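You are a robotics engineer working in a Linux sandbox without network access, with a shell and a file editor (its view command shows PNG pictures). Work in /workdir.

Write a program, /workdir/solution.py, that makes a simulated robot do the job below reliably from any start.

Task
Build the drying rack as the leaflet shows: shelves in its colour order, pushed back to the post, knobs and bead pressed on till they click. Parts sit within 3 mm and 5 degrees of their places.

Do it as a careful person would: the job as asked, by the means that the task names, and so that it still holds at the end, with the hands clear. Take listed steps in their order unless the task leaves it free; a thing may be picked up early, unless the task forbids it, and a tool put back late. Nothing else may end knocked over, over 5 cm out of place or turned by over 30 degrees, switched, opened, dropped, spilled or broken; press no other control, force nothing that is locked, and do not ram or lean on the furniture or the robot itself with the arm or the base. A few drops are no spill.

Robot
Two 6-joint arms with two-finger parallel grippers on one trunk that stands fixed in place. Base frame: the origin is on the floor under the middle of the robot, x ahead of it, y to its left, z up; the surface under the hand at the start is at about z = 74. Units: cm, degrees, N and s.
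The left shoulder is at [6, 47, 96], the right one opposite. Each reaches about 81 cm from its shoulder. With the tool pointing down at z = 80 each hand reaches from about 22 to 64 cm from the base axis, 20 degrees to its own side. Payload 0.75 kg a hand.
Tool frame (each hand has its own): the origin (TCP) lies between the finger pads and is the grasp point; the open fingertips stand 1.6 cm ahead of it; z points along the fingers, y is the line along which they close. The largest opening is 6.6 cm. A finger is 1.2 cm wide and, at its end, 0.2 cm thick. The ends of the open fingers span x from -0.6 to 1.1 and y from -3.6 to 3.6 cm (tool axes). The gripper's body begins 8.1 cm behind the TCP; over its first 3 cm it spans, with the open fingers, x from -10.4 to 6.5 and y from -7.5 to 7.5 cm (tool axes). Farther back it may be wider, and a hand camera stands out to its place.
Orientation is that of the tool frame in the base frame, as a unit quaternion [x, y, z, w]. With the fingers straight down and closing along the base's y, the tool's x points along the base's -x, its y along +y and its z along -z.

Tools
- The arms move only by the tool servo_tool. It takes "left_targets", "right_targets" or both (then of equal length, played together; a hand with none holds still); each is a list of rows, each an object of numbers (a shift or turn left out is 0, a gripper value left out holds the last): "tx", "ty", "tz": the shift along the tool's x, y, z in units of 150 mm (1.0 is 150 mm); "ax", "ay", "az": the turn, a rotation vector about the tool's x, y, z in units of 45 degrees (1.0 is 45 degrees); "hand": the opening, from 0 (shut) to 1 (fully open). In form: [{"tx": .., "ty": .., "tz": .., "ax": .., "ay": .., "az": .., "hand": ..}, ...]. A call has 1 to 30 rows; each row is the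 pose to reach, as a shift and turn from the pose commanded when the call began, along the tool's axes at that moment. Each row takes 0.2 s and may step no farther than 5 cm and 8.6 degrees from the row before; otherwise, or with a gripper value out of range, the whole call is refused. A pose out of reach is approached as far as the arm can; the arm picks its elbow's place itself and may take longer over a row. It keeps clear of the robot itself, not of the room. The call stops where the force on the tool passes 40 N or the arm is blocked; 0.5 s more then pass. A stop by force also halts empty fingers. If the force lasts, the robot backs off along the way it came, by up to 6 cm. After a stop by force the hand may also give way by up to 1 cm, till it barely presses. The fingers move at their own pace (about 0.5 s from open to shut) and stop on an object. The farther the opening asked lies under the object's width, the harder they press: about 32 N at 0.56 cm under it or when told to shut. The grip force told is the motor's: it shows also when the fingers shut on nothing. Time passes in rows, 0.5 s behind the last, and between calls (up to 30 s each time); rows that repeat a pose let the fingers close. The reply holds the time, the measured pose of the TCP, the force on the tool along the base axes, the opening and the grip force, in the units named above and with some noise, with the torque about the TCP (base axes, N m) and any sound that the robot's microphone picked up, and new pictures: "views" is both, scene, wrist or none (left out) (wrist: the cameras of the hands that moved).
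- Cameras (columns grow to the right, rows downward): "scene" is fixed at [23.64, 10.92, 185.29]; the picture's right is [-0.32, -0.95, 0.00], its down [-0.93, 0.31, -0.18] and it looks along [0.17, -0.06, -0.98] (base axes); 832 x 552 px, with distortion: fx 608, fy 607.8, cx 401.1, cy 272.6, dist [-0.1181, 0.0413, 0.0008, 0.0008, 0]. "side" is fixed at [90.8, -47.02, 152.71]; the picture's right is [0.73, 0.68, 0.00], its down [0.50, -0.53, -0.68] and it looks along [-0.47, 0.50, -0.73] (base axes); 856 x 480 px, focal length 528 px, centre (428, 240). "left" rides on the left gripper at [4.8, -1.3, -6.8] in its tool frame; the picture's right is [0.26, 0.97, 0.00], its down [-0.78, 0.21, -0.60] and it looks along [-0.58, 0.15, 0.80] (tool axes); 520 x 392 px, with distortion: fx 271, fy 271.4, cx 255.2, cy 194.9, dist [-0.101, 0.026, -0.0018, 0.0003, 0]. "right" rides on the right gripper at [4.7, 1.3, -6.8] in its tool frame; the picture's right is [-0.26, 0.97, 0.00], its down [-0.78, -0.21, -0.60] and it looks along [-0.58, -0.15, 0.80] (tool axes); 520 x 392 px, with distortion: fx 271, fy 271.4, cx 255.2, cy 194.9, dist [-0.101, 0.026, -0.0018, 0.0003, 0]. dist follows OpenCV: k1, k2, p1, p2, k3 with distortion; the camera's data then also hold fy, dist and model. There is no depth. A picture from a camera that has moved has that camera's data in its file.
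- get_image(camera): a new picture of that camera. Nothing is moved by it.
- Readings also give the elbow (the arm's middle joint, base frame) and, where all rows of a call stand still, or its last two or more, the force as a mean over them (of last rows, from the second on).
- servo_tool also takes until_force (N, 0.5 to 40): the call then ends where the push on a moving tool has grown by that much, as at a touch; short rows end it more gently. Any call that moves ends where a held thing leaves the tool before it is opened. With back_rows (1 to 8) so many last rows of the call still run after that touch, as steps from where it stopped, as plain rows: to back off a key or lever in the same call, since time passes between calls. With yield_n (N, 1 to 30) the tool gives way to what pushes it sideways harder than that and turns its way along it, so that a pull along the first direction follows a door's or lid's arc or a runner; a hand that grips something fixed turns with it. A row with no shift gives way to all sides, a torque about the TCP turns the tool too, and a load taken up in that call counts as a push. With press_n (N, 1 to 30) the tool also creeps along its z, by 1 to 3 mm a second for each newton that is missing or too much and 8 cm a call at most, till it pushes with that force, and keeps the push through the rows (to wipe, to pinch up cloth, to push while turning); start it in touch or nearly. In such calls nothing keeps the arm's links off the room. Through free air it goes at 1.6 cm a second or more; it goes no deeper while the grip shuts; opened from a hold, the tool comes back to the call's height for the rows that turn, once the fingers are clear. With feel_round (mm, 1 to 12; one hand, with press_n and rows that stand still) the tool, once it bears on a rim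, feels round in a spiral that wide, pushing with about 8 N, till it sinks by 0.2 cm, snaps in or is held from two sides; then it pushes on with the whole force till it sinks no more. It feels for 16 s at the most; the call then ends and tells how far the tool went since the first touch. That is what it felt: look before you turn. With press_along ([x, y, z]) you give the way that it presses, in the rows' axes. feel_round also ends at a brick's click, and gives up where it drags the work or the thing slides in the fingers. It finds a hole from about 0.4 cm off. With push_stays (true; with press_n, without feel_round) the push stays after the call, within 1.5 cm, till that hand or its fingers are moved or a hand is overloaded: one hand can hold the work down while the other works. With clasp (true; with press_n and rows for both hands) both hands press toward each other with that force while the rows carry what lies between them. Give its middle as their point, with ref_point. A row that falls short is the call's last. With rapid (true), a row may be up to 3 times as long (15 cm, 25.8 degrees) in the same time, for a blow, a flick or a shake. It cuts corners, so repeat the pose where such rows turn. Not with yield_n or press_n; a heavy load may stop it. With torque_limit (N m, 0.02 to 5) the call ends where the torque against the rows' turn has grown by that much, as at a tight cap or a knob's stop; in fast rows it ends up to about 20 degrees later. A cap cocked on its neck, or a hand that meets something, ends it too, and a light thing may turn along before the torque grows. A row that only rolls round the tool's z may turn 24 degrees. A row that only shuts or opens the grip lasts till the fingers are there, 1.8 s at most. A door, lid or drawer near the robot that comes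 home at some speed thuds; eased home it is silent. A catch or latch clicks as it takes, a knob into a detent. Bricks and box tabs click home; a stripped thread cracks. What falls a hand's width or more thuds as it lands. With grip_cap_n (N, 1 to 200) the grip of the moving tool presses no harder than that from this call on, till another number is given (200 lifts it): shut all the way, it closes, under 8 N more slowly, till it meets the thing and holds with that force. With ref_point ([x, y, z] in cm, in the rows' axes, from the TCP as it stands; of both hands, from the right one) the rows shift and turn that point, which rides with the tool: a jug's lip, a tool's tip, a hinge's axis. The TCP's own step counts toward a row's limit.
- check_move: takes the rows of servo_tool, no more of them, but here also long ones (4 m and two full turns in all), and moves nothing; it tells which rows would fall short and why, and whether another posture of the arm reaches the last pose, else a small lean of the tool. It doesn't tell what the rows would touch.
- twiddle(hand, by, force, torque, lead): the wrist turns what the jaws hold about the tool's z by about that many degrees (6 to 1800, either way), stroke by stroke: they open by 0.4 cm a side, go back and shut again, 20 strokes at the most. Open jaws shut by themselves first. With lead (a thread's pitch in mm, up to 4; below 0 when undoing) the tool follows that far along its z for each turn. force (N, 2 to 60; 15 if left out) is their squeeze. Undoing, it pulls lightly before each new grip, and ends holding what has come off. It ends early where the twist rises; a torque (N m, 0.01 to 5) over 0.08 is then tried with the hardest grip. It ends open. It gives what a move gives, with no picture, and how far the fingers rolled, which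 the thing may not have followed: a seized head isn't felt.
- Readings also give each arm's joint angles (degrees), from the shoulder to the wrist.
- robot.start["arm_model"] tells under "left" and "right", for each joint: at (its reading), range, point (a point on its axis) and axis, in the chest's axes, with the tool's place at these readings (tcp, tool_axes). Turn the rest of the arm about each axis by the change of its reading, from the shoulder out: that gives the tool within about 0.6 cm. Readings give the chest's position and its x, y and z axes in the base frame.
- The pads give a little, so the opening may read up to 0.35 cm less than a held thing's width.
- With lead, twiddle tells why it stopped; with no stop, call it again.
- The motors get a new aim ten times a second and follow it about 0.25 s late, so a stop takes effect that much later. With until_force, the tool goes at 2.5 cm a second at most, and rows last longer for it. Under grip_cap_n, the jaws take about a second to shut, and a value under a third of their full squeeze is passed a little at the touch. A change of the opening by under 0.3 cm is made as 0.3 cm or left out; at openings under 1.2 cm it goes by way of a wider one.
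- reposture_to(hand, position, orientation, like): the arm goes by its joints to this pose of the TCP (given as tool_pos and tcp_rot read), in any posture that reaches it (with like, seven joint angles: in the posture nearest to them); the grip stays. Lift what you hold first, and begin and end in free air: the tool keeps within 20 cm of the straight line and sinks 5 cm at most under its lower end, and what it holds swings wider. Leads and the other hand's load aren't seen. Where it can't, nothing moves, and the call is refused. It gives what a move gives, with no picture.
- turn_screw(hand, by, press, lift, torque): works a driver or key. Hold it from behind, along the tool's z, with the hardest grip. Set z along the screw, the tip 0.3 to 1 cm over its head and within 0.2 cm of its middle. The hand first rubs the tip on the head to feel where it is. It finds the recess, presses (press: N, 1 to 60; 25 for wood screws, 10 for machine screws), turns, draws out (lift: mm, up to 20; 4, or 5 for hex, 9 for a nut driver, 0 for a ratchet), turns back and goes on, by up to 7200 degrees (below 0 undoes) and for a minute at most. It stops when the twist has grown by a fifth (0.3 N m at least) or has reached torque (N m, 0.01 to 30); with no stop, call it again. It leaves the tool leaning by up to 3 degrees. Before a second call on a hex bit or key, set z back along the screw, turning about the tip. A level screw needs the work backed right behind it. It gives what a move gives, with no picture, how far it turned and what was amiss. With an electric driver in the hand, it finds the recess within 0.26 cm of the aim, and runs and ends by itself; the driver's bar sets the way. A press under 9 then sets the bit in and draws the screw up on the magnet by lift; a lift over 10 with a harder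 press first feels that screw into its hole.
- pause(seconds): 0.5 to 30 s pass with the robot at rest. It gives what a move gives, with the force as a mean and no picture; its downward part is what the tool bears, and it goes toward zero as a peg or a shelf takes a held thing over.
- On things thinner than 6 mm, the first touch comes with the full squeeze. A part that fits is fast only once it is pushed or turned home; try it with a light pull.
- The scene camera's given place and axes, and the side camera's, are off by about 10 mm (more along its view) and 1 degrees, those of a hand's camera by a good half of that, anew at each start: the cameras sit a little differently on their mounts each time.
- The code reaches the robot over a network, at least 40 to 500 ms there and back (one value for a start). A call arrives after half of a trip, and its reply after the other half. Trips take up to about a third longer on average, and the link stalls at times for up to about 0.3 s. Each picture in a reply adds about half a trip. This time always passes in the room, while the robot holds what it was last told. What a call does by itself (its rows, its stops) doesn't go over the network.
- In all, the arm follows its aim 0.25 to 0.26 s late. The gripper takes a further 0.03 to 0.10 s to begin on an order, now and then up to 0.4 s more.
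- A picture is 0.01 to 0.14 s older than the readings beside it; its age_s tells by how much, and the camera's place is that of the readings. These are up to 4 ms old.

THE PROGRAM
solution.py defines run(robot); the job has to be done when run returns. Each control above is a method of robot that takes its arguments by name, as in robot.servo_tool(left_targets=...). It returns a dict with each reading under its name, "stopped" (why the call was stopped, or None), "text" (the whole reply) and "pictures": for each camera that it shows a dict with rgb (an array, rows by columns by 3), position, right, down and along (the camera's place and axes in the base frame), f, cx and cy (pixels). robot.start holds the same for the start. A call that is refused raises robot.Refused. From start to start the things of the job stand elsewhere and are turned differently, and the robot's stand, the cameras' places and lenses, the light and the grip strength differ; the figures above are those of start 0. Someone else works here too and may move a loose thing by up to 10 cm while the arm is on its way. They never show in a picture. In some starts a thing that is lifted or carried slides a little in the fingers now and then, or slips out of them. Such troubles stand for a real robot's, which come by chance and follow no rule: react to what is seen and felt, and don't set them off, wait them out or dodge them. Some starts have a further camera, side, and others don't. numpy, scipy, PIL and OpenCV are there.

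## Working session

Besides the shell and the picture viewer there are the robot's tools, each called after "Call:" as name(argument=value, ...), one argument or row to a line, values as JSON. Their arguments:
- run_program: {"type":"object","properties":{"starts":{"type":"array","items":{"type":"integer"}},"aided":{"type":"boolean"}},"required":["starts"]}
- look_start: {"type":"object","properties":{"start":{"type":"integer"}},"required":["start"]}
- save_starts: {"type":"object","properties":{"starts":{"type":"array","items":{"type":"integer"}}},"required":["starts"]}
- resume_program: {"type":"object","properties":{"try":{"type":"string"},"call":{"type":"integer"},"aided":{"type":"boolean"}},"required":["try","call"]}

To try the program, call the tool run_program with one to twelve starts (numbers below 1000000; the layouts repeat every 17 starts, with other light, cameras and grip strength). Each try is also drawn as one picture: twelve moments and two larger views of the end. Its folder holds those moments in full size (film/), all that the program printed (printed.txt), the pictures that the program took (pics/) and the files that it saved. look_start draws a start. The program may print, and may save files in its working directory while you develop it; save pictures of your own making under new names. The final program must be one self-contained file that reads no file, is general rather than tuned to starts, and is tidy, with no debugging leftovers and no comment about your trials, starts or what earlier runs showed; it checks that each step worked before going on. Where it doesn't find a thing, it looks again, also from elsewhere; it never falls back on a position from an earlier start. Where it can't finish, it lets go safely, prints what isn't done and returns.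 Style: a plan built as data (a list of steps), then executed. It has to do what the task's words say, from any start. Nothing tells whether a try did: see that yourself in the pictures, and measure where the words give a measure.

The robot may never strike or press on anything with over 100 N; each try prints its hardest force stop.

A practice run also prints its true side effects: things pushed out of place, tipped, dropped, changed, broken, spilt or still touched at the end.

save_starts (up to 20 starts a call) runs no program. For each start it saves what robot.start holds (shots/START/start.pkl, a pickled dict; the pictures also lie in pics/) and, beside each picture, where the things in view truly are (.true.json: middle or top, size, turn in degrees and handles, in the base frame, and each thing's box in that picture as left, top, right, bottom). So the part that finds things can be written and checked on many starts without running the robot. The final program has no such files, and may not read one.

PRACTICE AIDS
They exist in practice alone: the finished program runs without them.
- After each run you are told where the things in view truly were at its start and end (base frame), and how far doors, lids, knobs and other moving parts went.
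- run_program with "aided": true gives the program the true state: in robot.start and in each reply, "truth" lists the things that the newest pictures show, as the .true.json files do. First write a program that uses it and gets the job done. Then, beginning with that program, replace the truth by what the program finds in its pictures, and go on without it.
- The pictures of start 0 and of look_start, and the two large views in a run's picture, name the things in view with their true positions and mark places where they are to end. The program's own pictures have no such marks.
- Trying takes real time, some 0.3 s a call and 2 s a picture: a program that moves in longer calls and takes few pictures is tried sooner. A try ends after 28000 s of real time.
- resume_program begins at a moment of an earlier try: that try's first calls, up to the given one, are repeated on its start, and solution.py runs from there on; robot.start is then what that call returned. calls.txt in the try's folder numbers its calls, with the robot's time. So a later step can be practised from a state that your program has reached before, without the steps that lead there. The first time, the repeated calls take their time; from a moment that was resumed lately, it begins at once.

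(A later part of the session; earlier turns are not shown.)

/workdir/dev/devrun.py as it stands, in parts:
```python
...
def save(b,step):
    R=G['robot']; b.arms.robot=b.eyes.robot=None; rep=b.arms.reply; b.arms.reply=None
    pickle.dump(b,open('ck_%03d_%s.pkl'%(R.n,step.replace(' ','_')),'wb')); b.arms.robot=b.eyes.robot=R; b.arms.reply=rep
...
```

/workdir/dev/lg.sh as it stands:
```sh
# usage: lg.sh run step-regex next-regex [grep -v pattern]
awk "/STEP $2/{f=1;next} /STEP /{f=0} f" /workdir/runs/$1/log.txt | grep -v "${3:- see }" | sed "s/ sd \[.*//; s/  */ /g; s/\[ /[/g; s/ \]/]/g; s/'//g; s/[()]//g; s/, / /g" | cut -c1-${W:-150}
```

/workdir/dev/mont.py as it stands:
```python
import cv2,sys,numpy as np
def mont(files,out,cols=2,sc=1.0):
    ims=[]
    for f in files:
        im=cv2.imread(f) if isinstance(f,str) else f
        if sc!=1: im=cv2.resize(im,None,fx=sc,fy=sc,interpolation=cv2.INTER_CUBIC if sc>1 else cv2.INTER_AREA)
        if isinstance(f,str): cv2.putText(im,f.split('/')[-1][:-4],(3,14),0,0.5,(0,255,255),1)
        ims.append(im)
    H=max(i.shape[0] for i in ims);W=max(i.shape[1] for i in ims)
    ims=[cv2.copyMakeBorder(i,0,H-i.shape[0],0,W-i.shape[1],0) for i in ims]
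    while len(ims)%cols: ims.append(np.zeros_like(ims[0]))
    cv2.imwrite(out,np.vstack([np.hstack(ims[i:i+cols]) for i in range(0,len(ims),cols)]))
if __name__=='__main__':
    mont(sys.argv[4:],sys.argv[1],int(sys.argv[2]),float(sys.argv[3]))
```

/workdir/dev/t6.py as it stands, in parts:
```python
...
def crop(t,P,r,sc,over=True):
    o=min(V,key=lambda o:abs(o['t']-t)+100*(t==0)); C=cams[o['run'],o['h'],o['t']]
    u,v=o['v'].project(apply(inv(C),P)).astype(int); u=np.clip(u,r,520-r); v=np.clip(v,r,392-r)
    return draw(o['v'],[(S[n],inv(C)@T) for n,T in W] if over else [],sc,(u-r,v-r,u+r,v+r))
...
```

Call:
run_program(
  starts=[157,160,161,162,163,164,165,166,168,169,170,171],
)

```text
start 157: the program ran to its end; ended at 1529 s after 1055 calls; force stops 0; side effects: none; picture: runs/058_start157/film.png
truly, at the start (base frame, cm): rack base middle [40.5, 7.5, 75.0], turned 22.0 degrees; side panel middle [49.0, 48.1, 85.4], turned -90.0 degrees; side panel middle [49.0, -34.1, 85.4], turned 90.0 degrees; stop post middle [45.5, 24.5, 82.1], turned -90.0 degrees; yoke middle [51.8, -20.0, 76.0], turned -90.0 degrees; handle rod middle [52.1, 32.9, 76.1], turned 0.0 degrees; slatted shelf middle [32.2, 28.7, 75.5], turned -90.0 degrees; slatted shelf middle [34.0, -40.3, 75.4], turned -23.0 degrees; slatted shelf middle [29.5, 52.5, 75.5], turned 176.0 degrees; slatted shelf middle [28.5, -13.2, 75.5], turned -4.0 degrees; end bead middle [45.1, -10.5, 75.7], turned -180.0 degrees; shelf knob middle [63.3, 38.9, 74.9], turned 38.0 degrees; shelf knob middle [37.7, -19.1, 75.5], turned 104.0 degrees; shelf knob middle [68.9, 32.5, 74.9], turned 83.0 degrees; shelf knob middle [31.0, -28.2, 75.5], turned 166.0 degrees; rack board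 middle [39.0, -22.0, 75.1], turned -90.0 degrees
truly, at the end (base frame, cm): rack base middle [45.5, 5.2, 75.0], turned -80.0 degrees; side panel middle [43.8, 10.7, 85.1], turned -80.0 degrees; side panel middle [45.7, -0.5, 85.1], turned 100.0 degrees; stop post middle [51.2, 6.2, 81.7], turned -135.0 degrees; yoke middle [44.8, 5.2, 91.4], turned -80.0 degrees; handle rod middle [44.7, 5.3, 94.1], turned -170.0 degrees; slatted shelf middle [42.6, 4.8, 78.1], turned -81.0 degrees; slatted shelf middle [42.6, 4.8, 81.6], turned -80.0 degrees; slatted shelf middle [42.7, 4.8, 85.1], turned -80.0 degrees; slatted shelf middle [42.7, 4.8, 88.6], turned -80.0 degrees; end bead middle [46.1, -2.8, 94.1], turned 10.0 degrees; shelf knob middle [36.2, 3.8, 79.0], turned 117.0 degrees; shelf knob middle [36.2, 3.7, 82.5], turned -117.0 degrees; shelf knob middle [36.3, 3.7, 86.0], turned 130.0 degrees; shelf knob middle [36.2, 3.7, 89.5], turned -97.0 degrees; rack board middle [39.0, -22.0, 75.1], turned -90.0 degrees
slide shelf 1 in: the blue shelf is not where it was

start 160: the program ran to its end; ended at 1023 s after 797 calls; force stops 0; side effects: none; picture: runs/058_start160/film.png
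truly, at the start (base frame, cm): rack base middle [54.6, -2.6, 75.0], turned -92.0 degrees; side panel middle [54.6, 39.6, 85.4], turned -88.0 degrees; side panel middle [54.0, -44.1, 85.4], turned 90.0 degrees; stop post middle [52.0, 15.9, 82.1], turned -88.0 degrees; yoke middle [56.8, -30.0, 76.0], turned -90.0 degrees; handle rod middle [58.3, 24.5, 76.1], turned 2.0 degrees; slatted shelf middle [35.2, 14.3, 75.5], turned -3.0 degrees; slatted shelf middle [38.8, -42.9, 75.5], turned -157.0 degrees; slatted shelf middle [38.6, 34.7, 75.5], turned 148.0 degrees; slatted shelf middle [37.2, -24.7, 75.5], turned -90.0 degrees; end bead middle [50.1, -20.5, 75.7], turned -180.0 degrees; shelf knob middle [52.6, 27.7, 75.5], turned -98.0 degrees; shelf knob middle [50.3, -16.0, 75.2], turned -6.0 degrees; shelf knob middle [58.6, 36.1, 75.5], turned -66.0 degrees; shelf knob middle [50.0, -36.0, 75.5], turned 90.0 degrees; rack board middle [45.1, 27.1, 75.1], turned -88.0 degrees
truly, at the end (base frame, cm): rack base middle [45.5, 0.9, 75.0], turned -82.0 degrees; side panel middle [43.9, 6.5, 85.1], turned -82.0 degrees; side panel middle [45.5, -4.8, 85.1], turned 98.0 degrees; stop post middle [51.2, 1.7, 81.7], turned -132.0 degrees; yoke middle [44.7, 0.8, 91.4], turned -82.0 degrees; handle rod middle [44.7, 1.0, 94.1], turned -172.0 degrees; slatted shelf middle [42.6, 0.5, 78.1], turned -82.0 degrees; slatted shelf middle [42.6, 0.6, 81.6], turned -83.0 degrees; slatted shelf middle [42.6, 0.6, 85.1], turned -83.0 degrees; slatted shelf middle [42.4, 0.5, 88.6], turned -81.0 degrees; end bead middle [45.9, -7.1, 94.1], turned -172.0 degrees; shelf knob middle [36.1, -0.4, 79.0], turned 14.0 degrees; shelf knob middle [36.2, -0.2, 82.5], turned -99.0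 degrees; shelf knob middle [36.1, -0.2, 86.0], turned -7.0 degrees; shelf knob middle [35.9, -0.5, 89.5], turned -30.0 degrees

start 161: the program ran to its end; ended at 1176 s after 852 calls; force stops 0; side effects: none; picture: runs/058_start161/film.png
truly, at the start (base frame, cm): rack base middle [47.0, 5.0, 75.0], turned 7.0 degrees; side panel middle [49.0, 48.1, 85.4], turned -90.0 degrees; side panel middle [49.0, -34.1, 85.4], turned 90.0 degrees; stop post middle [45.5, 24.5, 82.1], turned -90.0 degrees; yoke middle [51.8, -20.0, 76.0], turned -90.0 degrees; handle rod middle [52.1, 32.9, 76.1], turned 0.0 degrees; slatted shelf middle [32.2, 28.7, 75.5], turned -90.0 degrees; slatted shelf middle [32.2, -29.3, 75.5], turned -90.0 degrees; slatted shelf middle [32.2, 43.3, 75.5], turned -90.0 degrees; slatted shelf middle [32.2, -14.7, 75.5], turned -90.0 degrees; end bead middle [45.1, -10.5, 75.7], turned -180.0 degrees; shelf knob middle [56.4, 37.0, 75.2], turned 108.0 degrees; shelf knob middle [45.0, -18.0, 75.5], turned 90.0 degrees; shelf knob middle [71.3, 35.4, 74.9], turned -176.0 degrees; shelf knob middle [43.5, -21.9, 75.5], turned 147.0 degrees; rack board middle [39.0, -22.0, 75.1], turned -90.0 degrees
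truly, at the end (base frame, cm): rack base middle [45.2, 4.3, 75.0], turned -89.0 degrees; side panel middle [44.3, 10.0, 85.1], turned -90.0 degrees; side panel middle [44.4, -1.4, 85.2], turned 90.0 degrees; stop post middle [50.8, 4.4, 81.7], turned -157.0 degrees; yoke middle [44.4, 4.3, 91.4], turned -89.0 degrees; handle rod middle [44.3, 4.5, 94.1], turned 1.0 degrees; slatted shelf middle [42.0, 4.3, 78.2], turned -89.0 degrees; slatted shelf middle [42.1, 4.4, 81.7], turned -89.0 degrees; slatted shelf middle [42.1, 4.3, 85.2], turned -90.0 degrees; slatted shelf middle [42.2, 4.4, 88.7], turned -91.0 degrees; end bead middle [44.4, -3.7, 94.1], turned -179.0 degrees; shelf knob middle [35.5, 4.2, 79.0], turned 105.0 degrees; shelf knob middle [35.6, 4.3, 82.5], turned 155.0 degrees; shelf knob middle [35.6, 4.2, 86.0], turned -133.0 degrees; shelf knob middle [35.7, 4.5, 89.5], turned 23.0 degrees; rack board middle [38.9, -22.0, 75.1], turned -90.0 degrees

start 162: the program ran to its end; ended at 1060 s after 830 calls; force stops 0; side effects: none; picture: runs/058_start162/film.png
truly, at the start (base frame, cm): rack base middle [41.2, -5.2, 75.0], turned 16.0 degrees; side panel middle [49.0, 38.1, 85.4], turned -90.0 degrees; side panel middle [49.0, -44.1, 85.4], turned 90.0 degrees; stop post middle [45.5, 14.5, 82.1], turned -90.0 degrees; yoke middle [51.8, -30.0, 76.0], turned -90.0 degrees; handle rod middle [52.1, 22.9, 76.1], turned 0.0 degrees; slatted shelf middle [32.2, 18.7, 75.5], turned -90.0 degrees; slatted shelf middle [31.5, -40.8, 75.5], turned -166.0 degrees; slatted shelf middle [31.5, 39.2, 75.5], turned -159.0 degrees; slatted shelf middle [32.2, -24.7, 75.5], turned -90.0 degrees; end bead middle [45.1, -20.5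, 75.7], turned -180.0 degrees; shelf knob middle [48.1, 29.5, 75.5], turned 117.0 degrees; shelf knob middle [43.1, -27.6, 75.5], turned -152.0 degrees; shelf knob middle [56.3, 12.9, 75.2], turned -53.0 degrees; shelf knob middle [43.1, -48.7, 74.9], turned -56.0 degrees; rack board middle [39.0, -32.0, 75.1], turned -90.0 degrees
truly, at the end (base frame, cm): rack base middle [44.7, -0.2, 75.0], turned -89.0 degrees; side panel middle [43.7, 5.5, 85.1], turned -89.0 degrees; side panel middle [44.0, -5.9, 85.1], turned 91.0 degrees; stop post middle [50.3, -0.1, 81.7], turned -26.0 degrees; yoke middle [43.9, -0.2, 91.4], turned 91.0 degrees; handle rod middle [43.8, -0.1, 94.1], turned 1.0 degrees; slatted shelf middle [41.7, -0.3, 78.1], turned -89.0 degrees; slatted shelf middle [41.6, -0.2, 81.6], turned -89.0 degrees; slatted shelf middle [41.6, -0.3, 85.1], turned -89.0 degrees; slatted shelf middle [41.5, -0.2, 88.6], turned -89.0 degrees; end bead middle [44.1, -8.3, 94.1], turned -178.0 degrees; shelf knob middle [35.2, -0.3, 79.0], turned 10.0 degrees; shelf knob middle [35.1, -0.3, 82.5], turned 88.0 degrees; shelf knob middle [35.0, -0.4, 86.0], turned -16.0 degrees; shelf knob middle [35.0, -0.4, 89.5], turned 71.0 degrees

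start 163: the program ran to its end; ended at 1507 s after 1008 calls; force stops 0; side effects: none; picture: runs/058_start163/film.png
truly, at the start (base frame, cm): rack base middle [52.6, -4.9, 75.0], turned 10.0 degrees; side panel middle [54.0, 38.1, 85.4], turned -90.0 degrees; side panel middle [54.0, -44.1, 85.4], turned 90.0 degrees; stop post middle [50.5, 14.5, 82.1], turned -90.0 degrees; yoke middle [56.8, -30.0, 76.0], turned -90.0 degrees; handle rod middle [57.1, 22.9, 76.1], turned 0.0 degrees; slatted shelf middle [40.2, 17.3, 75.5], turned -171.0 degrees; slatted shelf middle [37.2, -39.3, 75.5], turned -90.0 degrees; slatted shelf middle [37.2, 33.3, 75.5], turned -90.0 degrees; slatted shelf middle [37.2, -24.7, 75.5], turned -90.0 degrees; end bead middle [50.1, -20.5, 75.7], turned -180.0 degrees; shelf knob middle [61.9, 33.8, 74.9], turned 72.0 degrees; shelf knob middle [64.1, -19.3, 74.9], turned 2.0 degrees; shelf knob middle [52.5, 18.4, 75.5], turned 52.0 degrees; shelf knob middle [40.4, -49.7, 74.9], turned 127.0 degrees; rack board middle [44.0, -32.0, 75.1], turned -90.0 degrees
truly, at the end (base frame, cm): rack base middle [44.5, -0.6, 75.0], turned -80.0 degrees; side panel middle [42.7, 4.8, 85.1], turned -80.0 degrees; side panel middle [44.7, -6.4, 85.1], turned 100.0 degrees; stop post middle [50.1, 0.4, 81.7], turned -136.0 degrees; yoke middle [43.7, -0.8, 91.4], turned -80.0 degrees; handle rod middle [43.7, -0.6, 94.1], turned 10.0 degrees; slatted shelf middle [41.5, -1.1, 78.1], turned -81.0 degrees; slatted shelf middle [41.5, -1.2, 81.6], turned -79.0 degrees; slatted shelf middle [41.6, -1.1, 85.1], turned -81.0 degrees; slatted shelf middle [41.5, -1.1, 88.6], turned -80.0 degrees; end bead middle [45.1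, -8.7, 94.1], turned -170.0 degrees; shelf knob middle [35.0, -2.2, 79.0], turned 68.0 degrees; shelf knob middle [35.1, -2.4, 82.5], turned -173.0 degrees; shelf knob middle [35.2, -2.1, 86.0], turned 3.0 degrees; shelf knob middle [35.0, -2.2, 89.5], turned -119.0 degrees
press the bead on: the bead is not between the fingers as it should be

start 164: the program ran to its end; ended at 1283 s after 1023 calls; force stops 0; side effects: none; picture: runs/058_start164/film.png
truly, at the start (base frame, cm): rack base middle [43.4, 7.0, 75.0], turned 160.0 degrees; side panel middle [49.0, 48.1, 85.4], turned -90.0 degrees; side panel middle [49.0, -34.1, 85.4], turned 90.0 degrees; stop post middle [45.5, 24.5, 82.1], turned -90.0 degrees; yoke middle [51.8, -20.0, 76.0], turned -90.0 degrees; handle rod middle [52.1, 32.9, 76.1], turned 0.0 degrees; slatted shelf middle [32.2, 28.7, 75.5], turned -90.0 degrees; slatted shelf middle [34.2, -38.2, 75.5], turned -3.0 degrees; slatted shelf middle [32.2, 43.3, 75.5], turned -90.0 degrees; slatted shelf middle [32.2, -14.7, 75.5], turned -90.0 degrees; end bead middle [45.1, -10.5, 75.7], turned -180.0 degrees; shelf knob middle [47.4, 38.0, 75.5], turned -103.0 degrees; shelf knob middle [54.0, -7.3, 75.5], turned -46.0 degrees; shelf knob middle [72.5, 32.2, 74.9], turned 45.0 degrees; shelf knob middle [38.9, -25.0, 75.5], turned -81.0 degrees; rack board middle [39.0, 36.0, 75.1], turned -90.0 degrees
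truly, at the end (base frame, cm): rack base middle [45.4, 5.0, 75.0], turned -89.0 degrees; side panel middle [44.5, 10.7, 85.1], turned -89.0 degrees; side panel middle [44.7, -0.7, 85.1], turned 91.0 degrees; stop post middle [51.1, 5.1, 81.7], turned -145.0 degrees; yoke middle [44.6, 5.0, 91.4], turned -89.0 degrees; handle rod middle [44.6, 5.2, 94.1], turned -179.0 degrees; slatted shelf middle [42.4, 5.0, 78.1], turned -90.0 degrees; slatted shelf middle [42.5, 5.0, 81.6], turned -89.0 degrees; slatted shelf middle [42.3, 5.0, 85.1], turned -89.0 degrees; slatted shelf middle [42.4, 5.0, 88.6], turned -88.0 degrees; end bead middle [44.7, -3.0, 94.1], turned -179.0 degrees; shelf knob middle [35.9, 5.0, 79.0], turned 12.0 degrees; shelf knob middle [35.9, 4.9, 82.5], turned -88.0 degrees; shelf knob middle [35.8, 4.8, 86.0], turned 106.0 degrees; shelf knob middle [35.9, 4.8, 89.5], turned -5.0 degrees; rack board middle [38.9, -22.0, 75.1], turned -90.0 degrees
press the bead on: the rod does not go home
press the bead on: the rod does not go home
slide shelf 4 in: the red shelf is not where it was
press knob 4 on: the red knob is not where it was

start 165: the simulator could not run this start; take another

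start 166: the program ran to its end; ended at 1507 s after 939 calls; force stops 0; side effects: none; picture: runs/058_start166/film.png
truly, at the start (base frame, cm): rack base middle [50.4, -1.1, 75.0], turned -80.0 degrees; side panel middle [54.0, 38.1, 85.4], turned -90.0 degrees; side panel middle [54.0, -44.1, 85.4], turned 90.0 degrees; stop post middle [50.5, 14.5, 82.1], turned -90.0 degrees; yoke middle [56.8, -30.0, 76.0], turned -90.0 degrees; handle rod middle [57.1, 22.9, 76.1], turned 0.0 degrees; slatted shelf middle [37.2, 18.7, 75.5], turned -90.0 degrees; slatted shelf middle [36.1, -47.6, 75.5], turned 164.0 degrees; slatted shelf middle [36.7, 37.4, 75.5], turned -10.0 degrees; slatted shelf middle [37.5, -21.3, 75.5], turned 96.0 degrees; end bead middle [50.2, -20.5, 75.7], turned -180.0 degrees; shelf knob middle [58.7, 34.6, 75.5], turned -99.0 degrees; shelf knob middle [49.3, -25.0, 75.5], turned -65.0 degrees; shelf knob middle [51.6, 33.8, 75.5], turned -141.0 degrees; shelf knob middle [48.4, -37.5, 75.5], turned -13.0 degrees; rack board middle [44.0, 26.0, 75.1], turned -90.0 degrees
truly, at the end (base frame, cm): rack base middle [46.6, -0.1, 75.0], turned -88.0 degrees; side panel middle [45.6, 5.6, 85.1], turned -88.0 degrees; side panel middle [46.0, -5.8, 85.1], turned 92.0 degrees; stop post middle [52.3, 0.1, 81.7], turned -139.0 degrees; yoke middle [45.9, -0.1, 91.5], turned -88.0 degrees; handle rod middle [45.8, 0.2, 94.1], turned -178.0 degrees; slatted shelf middle [43.5, -0.2, 78.1], turned -89.0 degrees; slatted shelf middle [43.6, -0.2, 81.6], turned -88.0 degrees; slatted shelf middle [43.7, -0.1, 85.1], turned -88.0 degrees; slatted shelf middle [37.5, -21.3, 75.5], turned 96.0 degrees; end bead middle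 [46.0, -8.0, 94.1], turned -178.0 degrees; shelf knob middle [38.7, 0.1, 86.1], turned -85.0 degrees; shelf knob middle [48.4, -37.5, 75.5], turned -13.0 degrees
press knob 3 on: the yellow knob is not where it was
press knob 3 on: the yellow knob is not where it was
press knob 3 on: the yellow knob has not clicked
press knob 3 on: the yellow knob is not where it was
press knob 3 on: the yellow knob is not where it was
press knob 3 on: the yellow knob is not where it was
press knob 3 on: the yellow knob is not where it was
press knob 3 on: the yellow knob is not where it was
press knob 3 on: the yellow knob is not where it was
press knob 3 on: the yellow knob is not where it was
failed press knob 3 on

start 168: the program ran to its end; ended at 1458 s after 830 calls; force stops 0; side effects: none; picture: runs/058_start168/film.png
truly, at the start (base frame, cm): rack base middle [49.6, -3.4, 75.0], turned -90.0 degrees; side panel middle [49.0, 38.1, 85.4], turned -90.0 degrees; side panel middle [49.0, -44.1, 85.4], turned 90.0 degrees; stop post middle [45.5, 14.5, 82.1], turned -90.0 degrees; yoke middle [51.8, -30.0, 76.0], turned -90.0 degrees; handle rod middle [52.1, 22.9, 76.1], turned 0.0 degrees; slatted shelf middle [32.2, 18.7, 75.5], turned -90.0 degrees; slatted shelf middle [32.2, -39.3, 75.5], turned -90.0 degrees; slatted shelf middle [31.0, 40.8, 75.5], turned 169.0 degrees; slatted shelf middle [32.2, -24.7, 75.5], turned -90.0 degrees; end bead middle [45.2, -20.5, 75.7], turned -180.0 degrees; shelf knob middle [46.1, 18.3, 75.5], turned 1.0 degrees; shelf knob middle [34.8, -12.9, 74.9], turned -35.0 degrees; shelf knob middle [58.1, 26.3, 74.9], turned 79.0 degrees; shelf knob middle [45.0, -36.0, 75.5], turned 90.0 degrees; rack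 board middle [39.0, 26.0, 75.1], turned -90.0 degrees
truly, at the end (base frame, cm): rack base middle [45.4, -0.1, 75.0], turned -88.0 degrees; side panel middle [44.4, 5.6, 85.1], turned -88.0 degrees; side panel middle [44.8, -5.8, 85.1], turned 92.0 degrees; stop post middle [51.2, 0.1, 81.7], turned -138.0 degrees; yoke middle [44.6, -0.1, 91.4], turned 92.0 degrees; handle rod middle [44.6, 0.1, 94.1], turned 2.0 degrees; slatted shelf middle [42.5, -0.3, 78.1], turned -87.0 degrees; slatted shelf middle [42.5, -0.3, 81.6], turned -88.0 degrees; slatted shelf middle [42.3, -0.3, 85.1], turned -88.0 degrees; slatted shelf middle [42.6, -0.1, 88.6], turned -88.0 degrees; end bead middle [44.9, -8.1, 94.1], turned -178.0 degrees; shelf knob middle [35.9, -0.6, 79.0], turned 93.0 degrees; shelf knob middle [36.0, -0.5, 82.5], turned -104.0 degrees; shelf knob middle [35.7, -0.5, 86.0], turned 8.0 degrees; shelf knob middle [36.0, -0.3, 89.5], turned -154.0 degrees; rack board middle [39.0, 26.0, 75.1], turned -90.0 degrees
press knob 2 on: the green knob is not between the fingers as it should be

start 169: the program ran to its end; ended at 1442 s after 1032 calls; force stops 1, the hardest at 43 N; side effects: none; picture: runs/058_start169/film.png
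truly, at the start (base frame, cm): rack base middle [44.8, -3.0, 75.0], turned -174.0 degrees; side panel middle [54.0, 38.1, 85.4], turned -90.0 degrees; side panel middle [54.2, -43.7, 85.4], turned 91.0 degrees; stop post middle [50.5, 14.5, 82.1], turned -90.0 degrees; yoke middle [56.8, -29.5, 76.0], turned -89.0 degrees; handle rod middle [57.1, 22.9, 76.1], turned 0.0 degrees; slatted shelf middle [37.8, 17.5, 75.5], turned 57.0 degrees; slatted shelf middle [38.1, -43.8, 75.5], turned -159.0 degrees; slatted shelf middle [38.3, 35.4, 75.5], turned -93.0 degrees; slatted shelf middle [37.1, -24.5, 75.5], turned -89.0 degrees; end bead middle [50.0, -20.1, 75.7], turned -179.0 degrees; shelf knob middle [63.2, 13.3, 74.9], turned 30.0 degrees; shelf knob middle [58.5, -18.5, 75.5], turned 19.0 degrees; shelf knob middle [63.3, 33.7, 74.9], turned -82.0 degrees; shelf knob middle [50.1, -38.3, 75.5], turned 144.0 degrees; rack board middle [44.0, -31.7, 75.1], turned -89.0 degrees
truly, at the end (base frame, cm): rack base middle [45.5, -1.4, 75.0], turned -81.0 degrees; side panel middle [43.8, 4.1, 85.1], turned -81.0 degrees; side panel middle [45.6, -7.2, 85.1], turned 99.0 degrees; stop post middle [51.0, -0.5, 81.7], turned -137.0 degrees; yoke middle [44.7, -1.6, 91.4], turned -81.0 degrees; handle rod middle [44.7, -1.4, 94.1], turned 9.0 degrees; slatted shelf middle [42.4, -1.9, 78.1], turned -82.0 degrees; slatted shelf middle [42.5, -2.0, 81.6], turned -81.0 degrees; slatted shelf middle [42.5, -1.9, 85.1], turned -82.0 degrees; slatted shelf middle [42.4, -1.8, 88.6], turned -81.0 degrees; end bead middle [46.0, -9.5, 94.1], turned 9.0 degrees; shelf knob middle [35.9, -2.8, 79.0], turned 72.0 degrees; shelf knob middle [36.1, -3.0, 82.5], turned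 -33.0 degrees; shelf knob middle [36.0, -2.8, 86.0], turned -61.0 degrees; shelf knob middle [36.0, -2.8, 89.5], turned -21.0 degrees
press the bead on: the bead is not between the fingers as it should be
press knob 2 on: the move was hindered: stopped in row 4 (right hand): the force on the tool passed its limit at 43 N (the readings are from after the stop); the commanded pose is now the measured one
press knob 2 on: the green knob is not where it was
press knob 2 on: the green knob has not clicked

start 170: the program ran to its end; ended at 1029 s after 810 calls; force stops 0; side effects: none; picture: runs/058_start170/film.png
truly, at the start (base frame, cm): rack base middle [51.2, 2.3, 75.0], turned -22.0 degrees; side panel middle [54.0, 43.1, 85.4], turned -90.0 degrees; side panel middle [51.9, -39.0, 85.4], turned 87.0 degrees; stop post middle [50.5, 19.5, 82.1], turned -90.0 degrees; yoke middle [55.5, -25.1, 76.0], turned -93.0 degrees; handle rod middle [57.1, 27.9, 76.1], turned 0.0 degrees; slatted shelf middle [40.0, 20.5, 75.5], turned 95.0 degrees; slatted shelf middle [35.4, -33.3, 75.5], turned -93.0 degrees; slatted shelf middle [37.3, 48.2, 75.4], turned 90.0 degrees; slatted shelf middle [36.2, -18.7, 75.5], turned -93.0 degrees; end bead middle [49.3, -15.2, 75.7], turned 177.0 degrees; shelf knob middle [61.6, 16.3, 75.2], turned 131.0 degrees; shelf knob middle [46.6, -10.9, 75.3], turned -178.0 degrees; shelf knob middle [63.3, 24.4, 74.9], turned 25.0 degrees; shelf knob middle [48.2, -27.5, 75.5], turned -37.0 degrees; rack board middle [44.0, 31.0, 75.1], turned -90.0 degrees
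truly, at the end (base frame, cm): rack base middle [45.1, 2.6, 75.0], turned -81.0 degrees; side panel middle [43.4, 8.1, 85.1], turned -81.0 degrees; side panel middle [45.2, -3.2, 85.1], turned 99.0 degrees; stop post middle [50.7, 3.4, 81.7], turned -137.0 degrees; yoke middle [44.3, 2.5, 91.4], turned -82.0 degrees; handle rod middle [44.3, 2.6, 94.1], turned -171.0 degrees; slatted shelf middle [42.1, 2.1, 78.1], turned -81.0 degrees; slatted shelf middle [42.0, 2.1, 81.6], turned -81.0 degrees; slatted shelf middle [42.0, 2.0, 85.1], turned -81.0 degrees; slatted shelf middle [42.0, 2.1, 88.6], turned -81.0 degrees; end bead middle [45.5, -5.5, 94.1], turned 9.0 degrees; shelf knob middle [35.7, 1.1, 79.0], turned 167.0 degrees; shelf knob middle [35.6, 1.0, 82.5], turned 120.0 degrees; shelf knob middle [35.6, 1.0, 86.0], turned 37.0 degrees; shelf knob middle [35.6, 1.0, 89.5], turned -117.0 degrees

start 171: the program ran to its end; ended at 1552 s after 1006 calls; force stops 0; side effects: none; picture: runs/058_start171/film.png
truly, at the start (base frame, cm): rack base middle [48.2, 3.7, 75.0], turned 75.0 degrees; side panel middle [49.0, 43.1, 85.4], turned -90.0 degrees; side panel middle [49.0, -39.1, 85.4], turned 90.0 degrees; stop post middle [45.5, 19.5, 82.1], turned -90.0 degrees; yoke middle [51.8, -25.0, 76.0], turned -90.0 degrees; handle rod middle [52.1, 27.9, 76.1], turned 0.0 degrees; slatted shelf middle [32.2, 23.7, 75.5], turned -90.0 degrees; slatted shelf middle [32.2, -34.3, 75.5], turned -90.0 degrees; slatted shelf middle [32.2, 38.3, 75.5], turned -90.0 degrees; slatted shelf middle [32.2, -19.7, 75.5], turned -90.0 degrees; end bead middle [45.1, -15.5, 75.7], turned -180.0 degrees; shelf knob middle [47.4, 39.1, 75.5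], turned 27.0 degrees; shelf knob middle [35.4, -8.8, 74.9], turned 170.0 degrees; shelf knob middle [56.5, 22.7, 75.2], turned -134.0 degrees; shelf knob middle [35.9, -44.3, 74.9], turned 0.0 degrees; rack board middle [39.0, 31.0, 75.1], turned -90.0 degrees
truly, at the end (base frame, cm): rack base middle [45.3, 4.8, 75.0], turned -89.0 degrees; side panel middle [44.4, 10.4, 85.1], turned -89.0 degrees; side panel middle [44.7, -0.9, 85.1], turned 91.0 degrees; stop post middle [51.0, 4.9, 81.7], turned -10.0 degrees; yoke middle [44.5, 4.7, 91.5], turned -89.0 degrees; handle rod middle [44.5, 4.8, 94.1], turned -179.0 degrees; slatted shelf middle [42.4, 4.7, 78.1], turned -89.0 degrees; slatted shelf middle [42.4, 4.7, 81.6], turned -88.0 degrees; slatted shelf middle [42.4, 4.8, 85.1], turned -89.0 degrees; slatted shelf middle [42.2, 4.7, 88.6], turned -89.0 degrees; end bead middle [44.7, -3.4, 94.1], turned -178.0 degrees; shelf knob middle [35.9, 4.5, 79.0], turned 135.0 degrees; shelf knob middle [35.9, 4.5, 82.5], turned 51.0 degrees; shelf knob middle [35.9, 4.7, 86.0], turned -162.0 degrees; shelf knob middle [35.7, 4.6, 89.5], turned 149.0 degrees; rack board middle [39.2, -27.0, 75.1], turned -90.0 degrees
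fit the right panel: the right panel cannot be seen in the fingers
```

```bash
cd /workdir && W=150 bash dev/lg.sh 058_start169 "green knob" XXX | grep -v "spot\|note fits\|see.*\(base\|mouth\|shelf\|board\)" | head -110
```

```text
 476 684.2 hole green knob 1.14 slant 0.88
 476 684.2 see right green knob sup 0.87 n 63 far 16 sur 5 [0.07 -0.07 0.05 0.82 0.66 0.08]
 476 684.2 note lie 0 lead 0.11 slant 0.88
 476 684.2 note choice green knob right cost 0.4 grip 4 stops 2
 478 690.6 see right green knob sup 0.86 n 79 far 12 sur 6 [-0.02 -0.04 0.39 -0.08 0.92 0.11]
 481 695.1 miss take [0.06 -0.1 -0.01]
 482 696.1 note grip green knob 2.00 for 2.10 force 29.1
 484 697.9 see right green knob sup 0.82 n 65 far 8 sur 5 [-0.01 0.09 -0.09 0.93 -0.9 -0.38]
 486 699.2 see right green knob sup 0.82 n 65 far 8 sur 1 [-0.01 -0.01 0.01 0.13 -0.5 -0.18]
 488 700.5 see right green knob sup 0.83 n 65 far 8 sur 0 [-0. -0.01 0.01 0.04 -0.36 -0.12]
 493 720.1 see right green knob sup 0.94 n 67 far 8 sur 0 [0. -0.01 0. 0.01 -0.23 -0.08]
 494 720.1 see left green knob sup 0.43 n 19 far 26 sur 15 [0.31 -0.07 0.05 0.02 -0.06 0.]
 494 720.1 nose 2.84 [0.07 -0.02 -0.] [0.94 -0.6 -0.25] [-4.0 -7.6 1.8] lean 0.01
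 494 720.1 note peck green knob 1.0 [0. 0.] mouth [0. 0.01 0.02]
 496 723.4 see right green knob sup 0.92 n 66 far 8 sur 0 [0. 0.01 -0.18 0.28 -0.28 -0.13]
 497 723.4 see left green knob sup 0.94 n 12 far 27 sur 111 [-0.42 0.05 -0.02 0.02 0.16 0.02]
 497 723.4 nose 1.89 [0.08 0.16 0.] [0.09 0.06 -0.23] [-0.2 -0.4 3.6] lean 0.02
 498 725.8 nose 0.51 [-0.01 0.08 0.] [0.17 0.22 -0.39] [1.4 2.1 4.1] lean 0.02
 499 725.8 see right green knob sup 0.86 n 65 far 8 sur 1 [-0. 0.01 -0.17 0.2 -0.41 -0.16]
 500 725.8 nose 0.55 [0.01 0.07 0.] [-0.49 0.19 -0.26] [1.4 2.1 4.1] lean -0.02
 501 728.6 nose 0.04 [0.11 -0.04 -0.] [0.17 -0.33 -0.13] [-1.6 -3.5 1.7] lean -0.02
 502 728.6 see right green knob sup 0.87 n 65 far 8 sur 1 [0. 0.01 -0.16 0.29 -0.52 -0.21]
 503 728.6 see left green knob sup 0.49 n 18 far 28 sur 4 [0.18 -0.05 -0.04 0.08 0.02 -0.15]
 503 728.6 nose 0.44 [0.06 0.1 0.] [-6.65 -0.3 -0.53] [-1.6 -3.5 1.7] lean -0.62
 504 730.6 press 2 sunk 0.11 right [-0.04 -0.08 -0.11 -0.25 -0.01 -0.04] [-0.8 2.6 6.5]
 505 732.1 press 4 sunk 0.13 right [-0.03 -0.03 -0.03 -0.04 -0.08 0.22] [-1.4 1.1 11.1]
 506 733.5 press 6 sunk 0.13 right [-0.01 0.03 -0.01 0.24 -0.15 0.03] [-1.9 0.6 14.3]
 507 735.0 press 8 sunk 0.19 right [0.01 0.05 -0.05 0.37 -0.26 0.06] [-0.2 3.0 14.5]
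 508 736.4 press 10 sunk 0.21 right [-0.02 0.03 -0.03 0.44 0.01 0.08] [-0.7 1.1 16.2]
 509 737.9 press 12 sunk 0.25 right [-0.01 0.02 -0.03 0.44 0.01 0.07] [1.1 5.0 17.4]
 510 739.3 press 14 sunk 0.28 right [-0.04 -0.05 -0.04 0.31 -0.02 0.17] [-0.5 3.4 17.8]
 514 744.5 see right green knob sup 0.44 n 83 far 11 sur 8 [0.06 -0.27 0.27 -0.14 -0.1 -0.12]
 515 744.5 see left green knob sup 0.31 n 33 far 28 sur 10 [-0.39 0.11 -0.13 -0.21 -0.07 0.33]
 515 744.5 seat green knob [0.03 0.11 -0.17 0.03 -0.1 0.04]
 517 744.5 seat green shelf [-0.01 0.05 -0.12 -0.65 0.21 0.93]
 519 748.0 see right green knob sup 0.49 n 76 far 13 sur 23 [-0.01 -0.02 -0.63 3.1 0.34 -0.18]
 523 754.0 miss poke [0.02 -0.14 -0.28]
 524 755.5 press 2 sunk 0.03 right [-0.02 -0.02 -0.03 -0.05 0.23 0.13] [0.0 0.9 7.8]
 525 756.9 press 4 sunk 0.02 right [0.02 0.01 0.01 -0.02 -0.  0.11] [-0.6 0.7 9.0]
 526 758.4 press 6 sunk 0.05 right [-0.02 0.03 -0.03 0.02 -0.  -0.11] [1.7 3.2 12.3]
 527 759.8 press 8 sunk 0.10 right [-0.05 -0.07 -0.05 -0.23 -0.04 -0.04] [-1.3 -0.4 13.9]
 528 761.2 press 10 sunk 0.12 right [-0.04 -0.02 -0.02 -0.09 -0.02 -0.13] [1.6 3.8 18.1]
 529 762.7 press 12 sunk 0.09 right [-0.05 0.05 0.03 -0.04 -0.01 0.22] [0.1 4.6 20.6]
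 530 764.2 press 14 sunk 0.14 right [-0.12 -0.  -0.05 -0.13 0.09 -0.02] [-3.5 0.4 25.8]
 531 765.6 press 16 sunk 0.17 right [-0.1  0.04 -0.03 -0.02 0.11 0.] [-1.0 3.9 26.0]
 532 767.1 press 18 sunk 0.15 right [-0.1  0.06 0.02 -0.  -0.01 -0.] [-2.0 3.2 27.7]
 533 768.6 press 20 sunk 0.21 right [-0.17 0.05 -0.06 -0.04 -0.02 0.22] [0.1 6.7 31.7]
 534 770.0 press 22 sunk 0.25 right [-0.23 0.09 -0.04 0.17 0.13 0.27] [-3.7 1.4 34.3]
 535 771.5 ! servo_tool stopped in row 4 right hand: the force on the tool passed its limit at 43 N the readings are from after the stop; the commande
 535 771.5 TROUBLE the move was hindered: stopped in row 4 right hand: the force on the tool passed its limit at 43 N the readings are from after the 
 541 778.5 see right green knob sup 0.50 n 75 far 13 sur 67 [-0.28 -0.27 -0.3 1.88 -1.49 -0.7]
 541 778.5 TROUBLE the green knob is not where it was
 579 843.0 see right green knob sup 0.78 n 57 far 13 sur 59 [-0.34 -1.05 0.68 -0.22 0.02 -0.89]
 583 849.0 miss poke [-0.29 -0.16 -0.79]
 584 850.5 press 2 sunk 0.05 right [-0.05 -0.02 -0.05 -0.  -0.  -0.] [0.7 2.6 8.9]
 585 851.9 press 4 sunk 0.05 right [-0.03 -0.02 -0.  0.14 0.02 -0.21] [1.2 1.8 12.4]
 586 853.4 press 6 sunk 0.09 right [-0.07 0.  -0.04 0.11 -0.11 0.12] [1.4 3.6 14.7]
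 587 854.8 press 8 sunk 0.11 right [-0.08 0.01 -0.02 0.37 -0.19 0.04] [-1.2 0.4 17.7]
 588 856.3 press 10 sunk 0.13 right [-0.08 -0.01 -0.02 0.56 -0.04 0.19] [-1.4 2.5 19.8]
 589 857.7 press 12 sunk 0.18 right [-0.08 -0.01 -0.04 0.81 -0.26 0.34] [-1.1 2.0 24.7]
 590 859.1 press 14 sunk 0.19 right [-0.06 -0.  -0.02 0.83 -0.49 0.33] [-0.3 5.6 27.6]
 591 860.6 press 16 sunk 0.19 right [-0.03 0.04 0.01 -1.66 0.82 -0.55] [-6.9 -9.4 21.2]
 592 862.0 press 18 sunk 0.23 right [-0.06 0.06 -0.02 -1.6  0.71 -0.09] [-2.2 -0.4 30.8]
 593 863.5 press 20 sunk 0.30 right [-0.12 0.05 -0.06 -1.36 0.86 -0.28] [1.4 7.9 35.8]
 597 869.0 seat green shelf [-0.02 -0.4 -0.15 -0.43 0.01 0.1]
 603 878.0 miss poke [0.05 -0.03 0.12]
 606 881.2 seat green shelf [-0.03 -0.07 -0.14 -0.58 0.05 -0.07]
 606 881.2 TROUBLE the green knob has not clicked
 650 970.3 see left green knob sup 0.50 n 74 far 13 sur 16 [-0.03 -0.26 -0.72 2.37 -0.5 0.13]
 655 976.8 miss poke [-0.09 -0.03 0.01]
 656 978.3 press 2 sunk 0.41 left [-0.1  0.2  -0.41 0.54 0.32 0.32] [-1.7 7.1 3.4]
 657 979.7 press 4 sunk 0.43 left [-0.04 -0.07 -0.02 0.24 -0.38 -0.33] [1.6 -1.2 9.8]
 658 981.2 press 6 sunk 0.61 left [-0.27 -0.13 -0.17 -0.01 0.22 -0.05] [-1.2 -1.9 9.5]
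 659 982.6 press 8 sunk 0.64 left [-0.2  -0.17 -0.03 -0.02 -0.12 -0.17] [-2.5 -1.1 14.7]
 660 984.1 press 10 sunk 0.76 left [-0.27 0.03 -0.12 0.16 0.1  -0.4] [-0.7 -6.2 20.1]
 661 985.6 ! servo_tool None {heard: snap}
 661 985.6 press 12 sunk 1.41 left [-0.32 0.09 -0.64 0.1  0.35 -0.12] [-2.2 -6.1 19.6]
 665 991.1 seat green shelf [0.03 -0.17 -0.13 -0.6 -0.23 -0.1]
```

```bash
cd /workdir && cat > dev/crop.py <<'E'
import sys,numpy as np
from PIL import Image,ImageDraw
# usage: crop.py cols half files(run/ov/x.jpg[:cx,cy])
cols,half=int(sys.argv[1]),int(sys.argv[2]); F=sys.argv[3:]; S=480
W=Image.new('RGB',(cols*S,(len(F)+cols-1)//cols*S))
for k,f in enumerate(F):
    f,c=f.split(':'); x,y=map(int,c.split(','))
    im=Image.open(f)
    if f.endswith('png'): im=im.resize((im.width*2,im.height*2),Image.BICUBIC)
    t=im.convert('RGB').crop((x-half,y-half,x+half,y+half)).resize((S,S),Image.BICUBIC); ImageDraw.Draw(t).text((3,3),f.split('/')[-1]); W.paste(t,(k%cols*S,k//cols*S))
W.save('/workdir/v/m.jpg',quality=90)
E
R=runs/058_start166/ov; Q=runs/058_start169/ov; python dev/mont.py v/m.jpg 4 0.45 $R/576_left.jpg $R/577_right.jpg $R/589_right.jpg $R/600_left.jpg $Q/493_right.jpg $Q/494_left.jpg $Q/503_left.jpg $Q/514_right.jpg
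```

```text
(no output)
```

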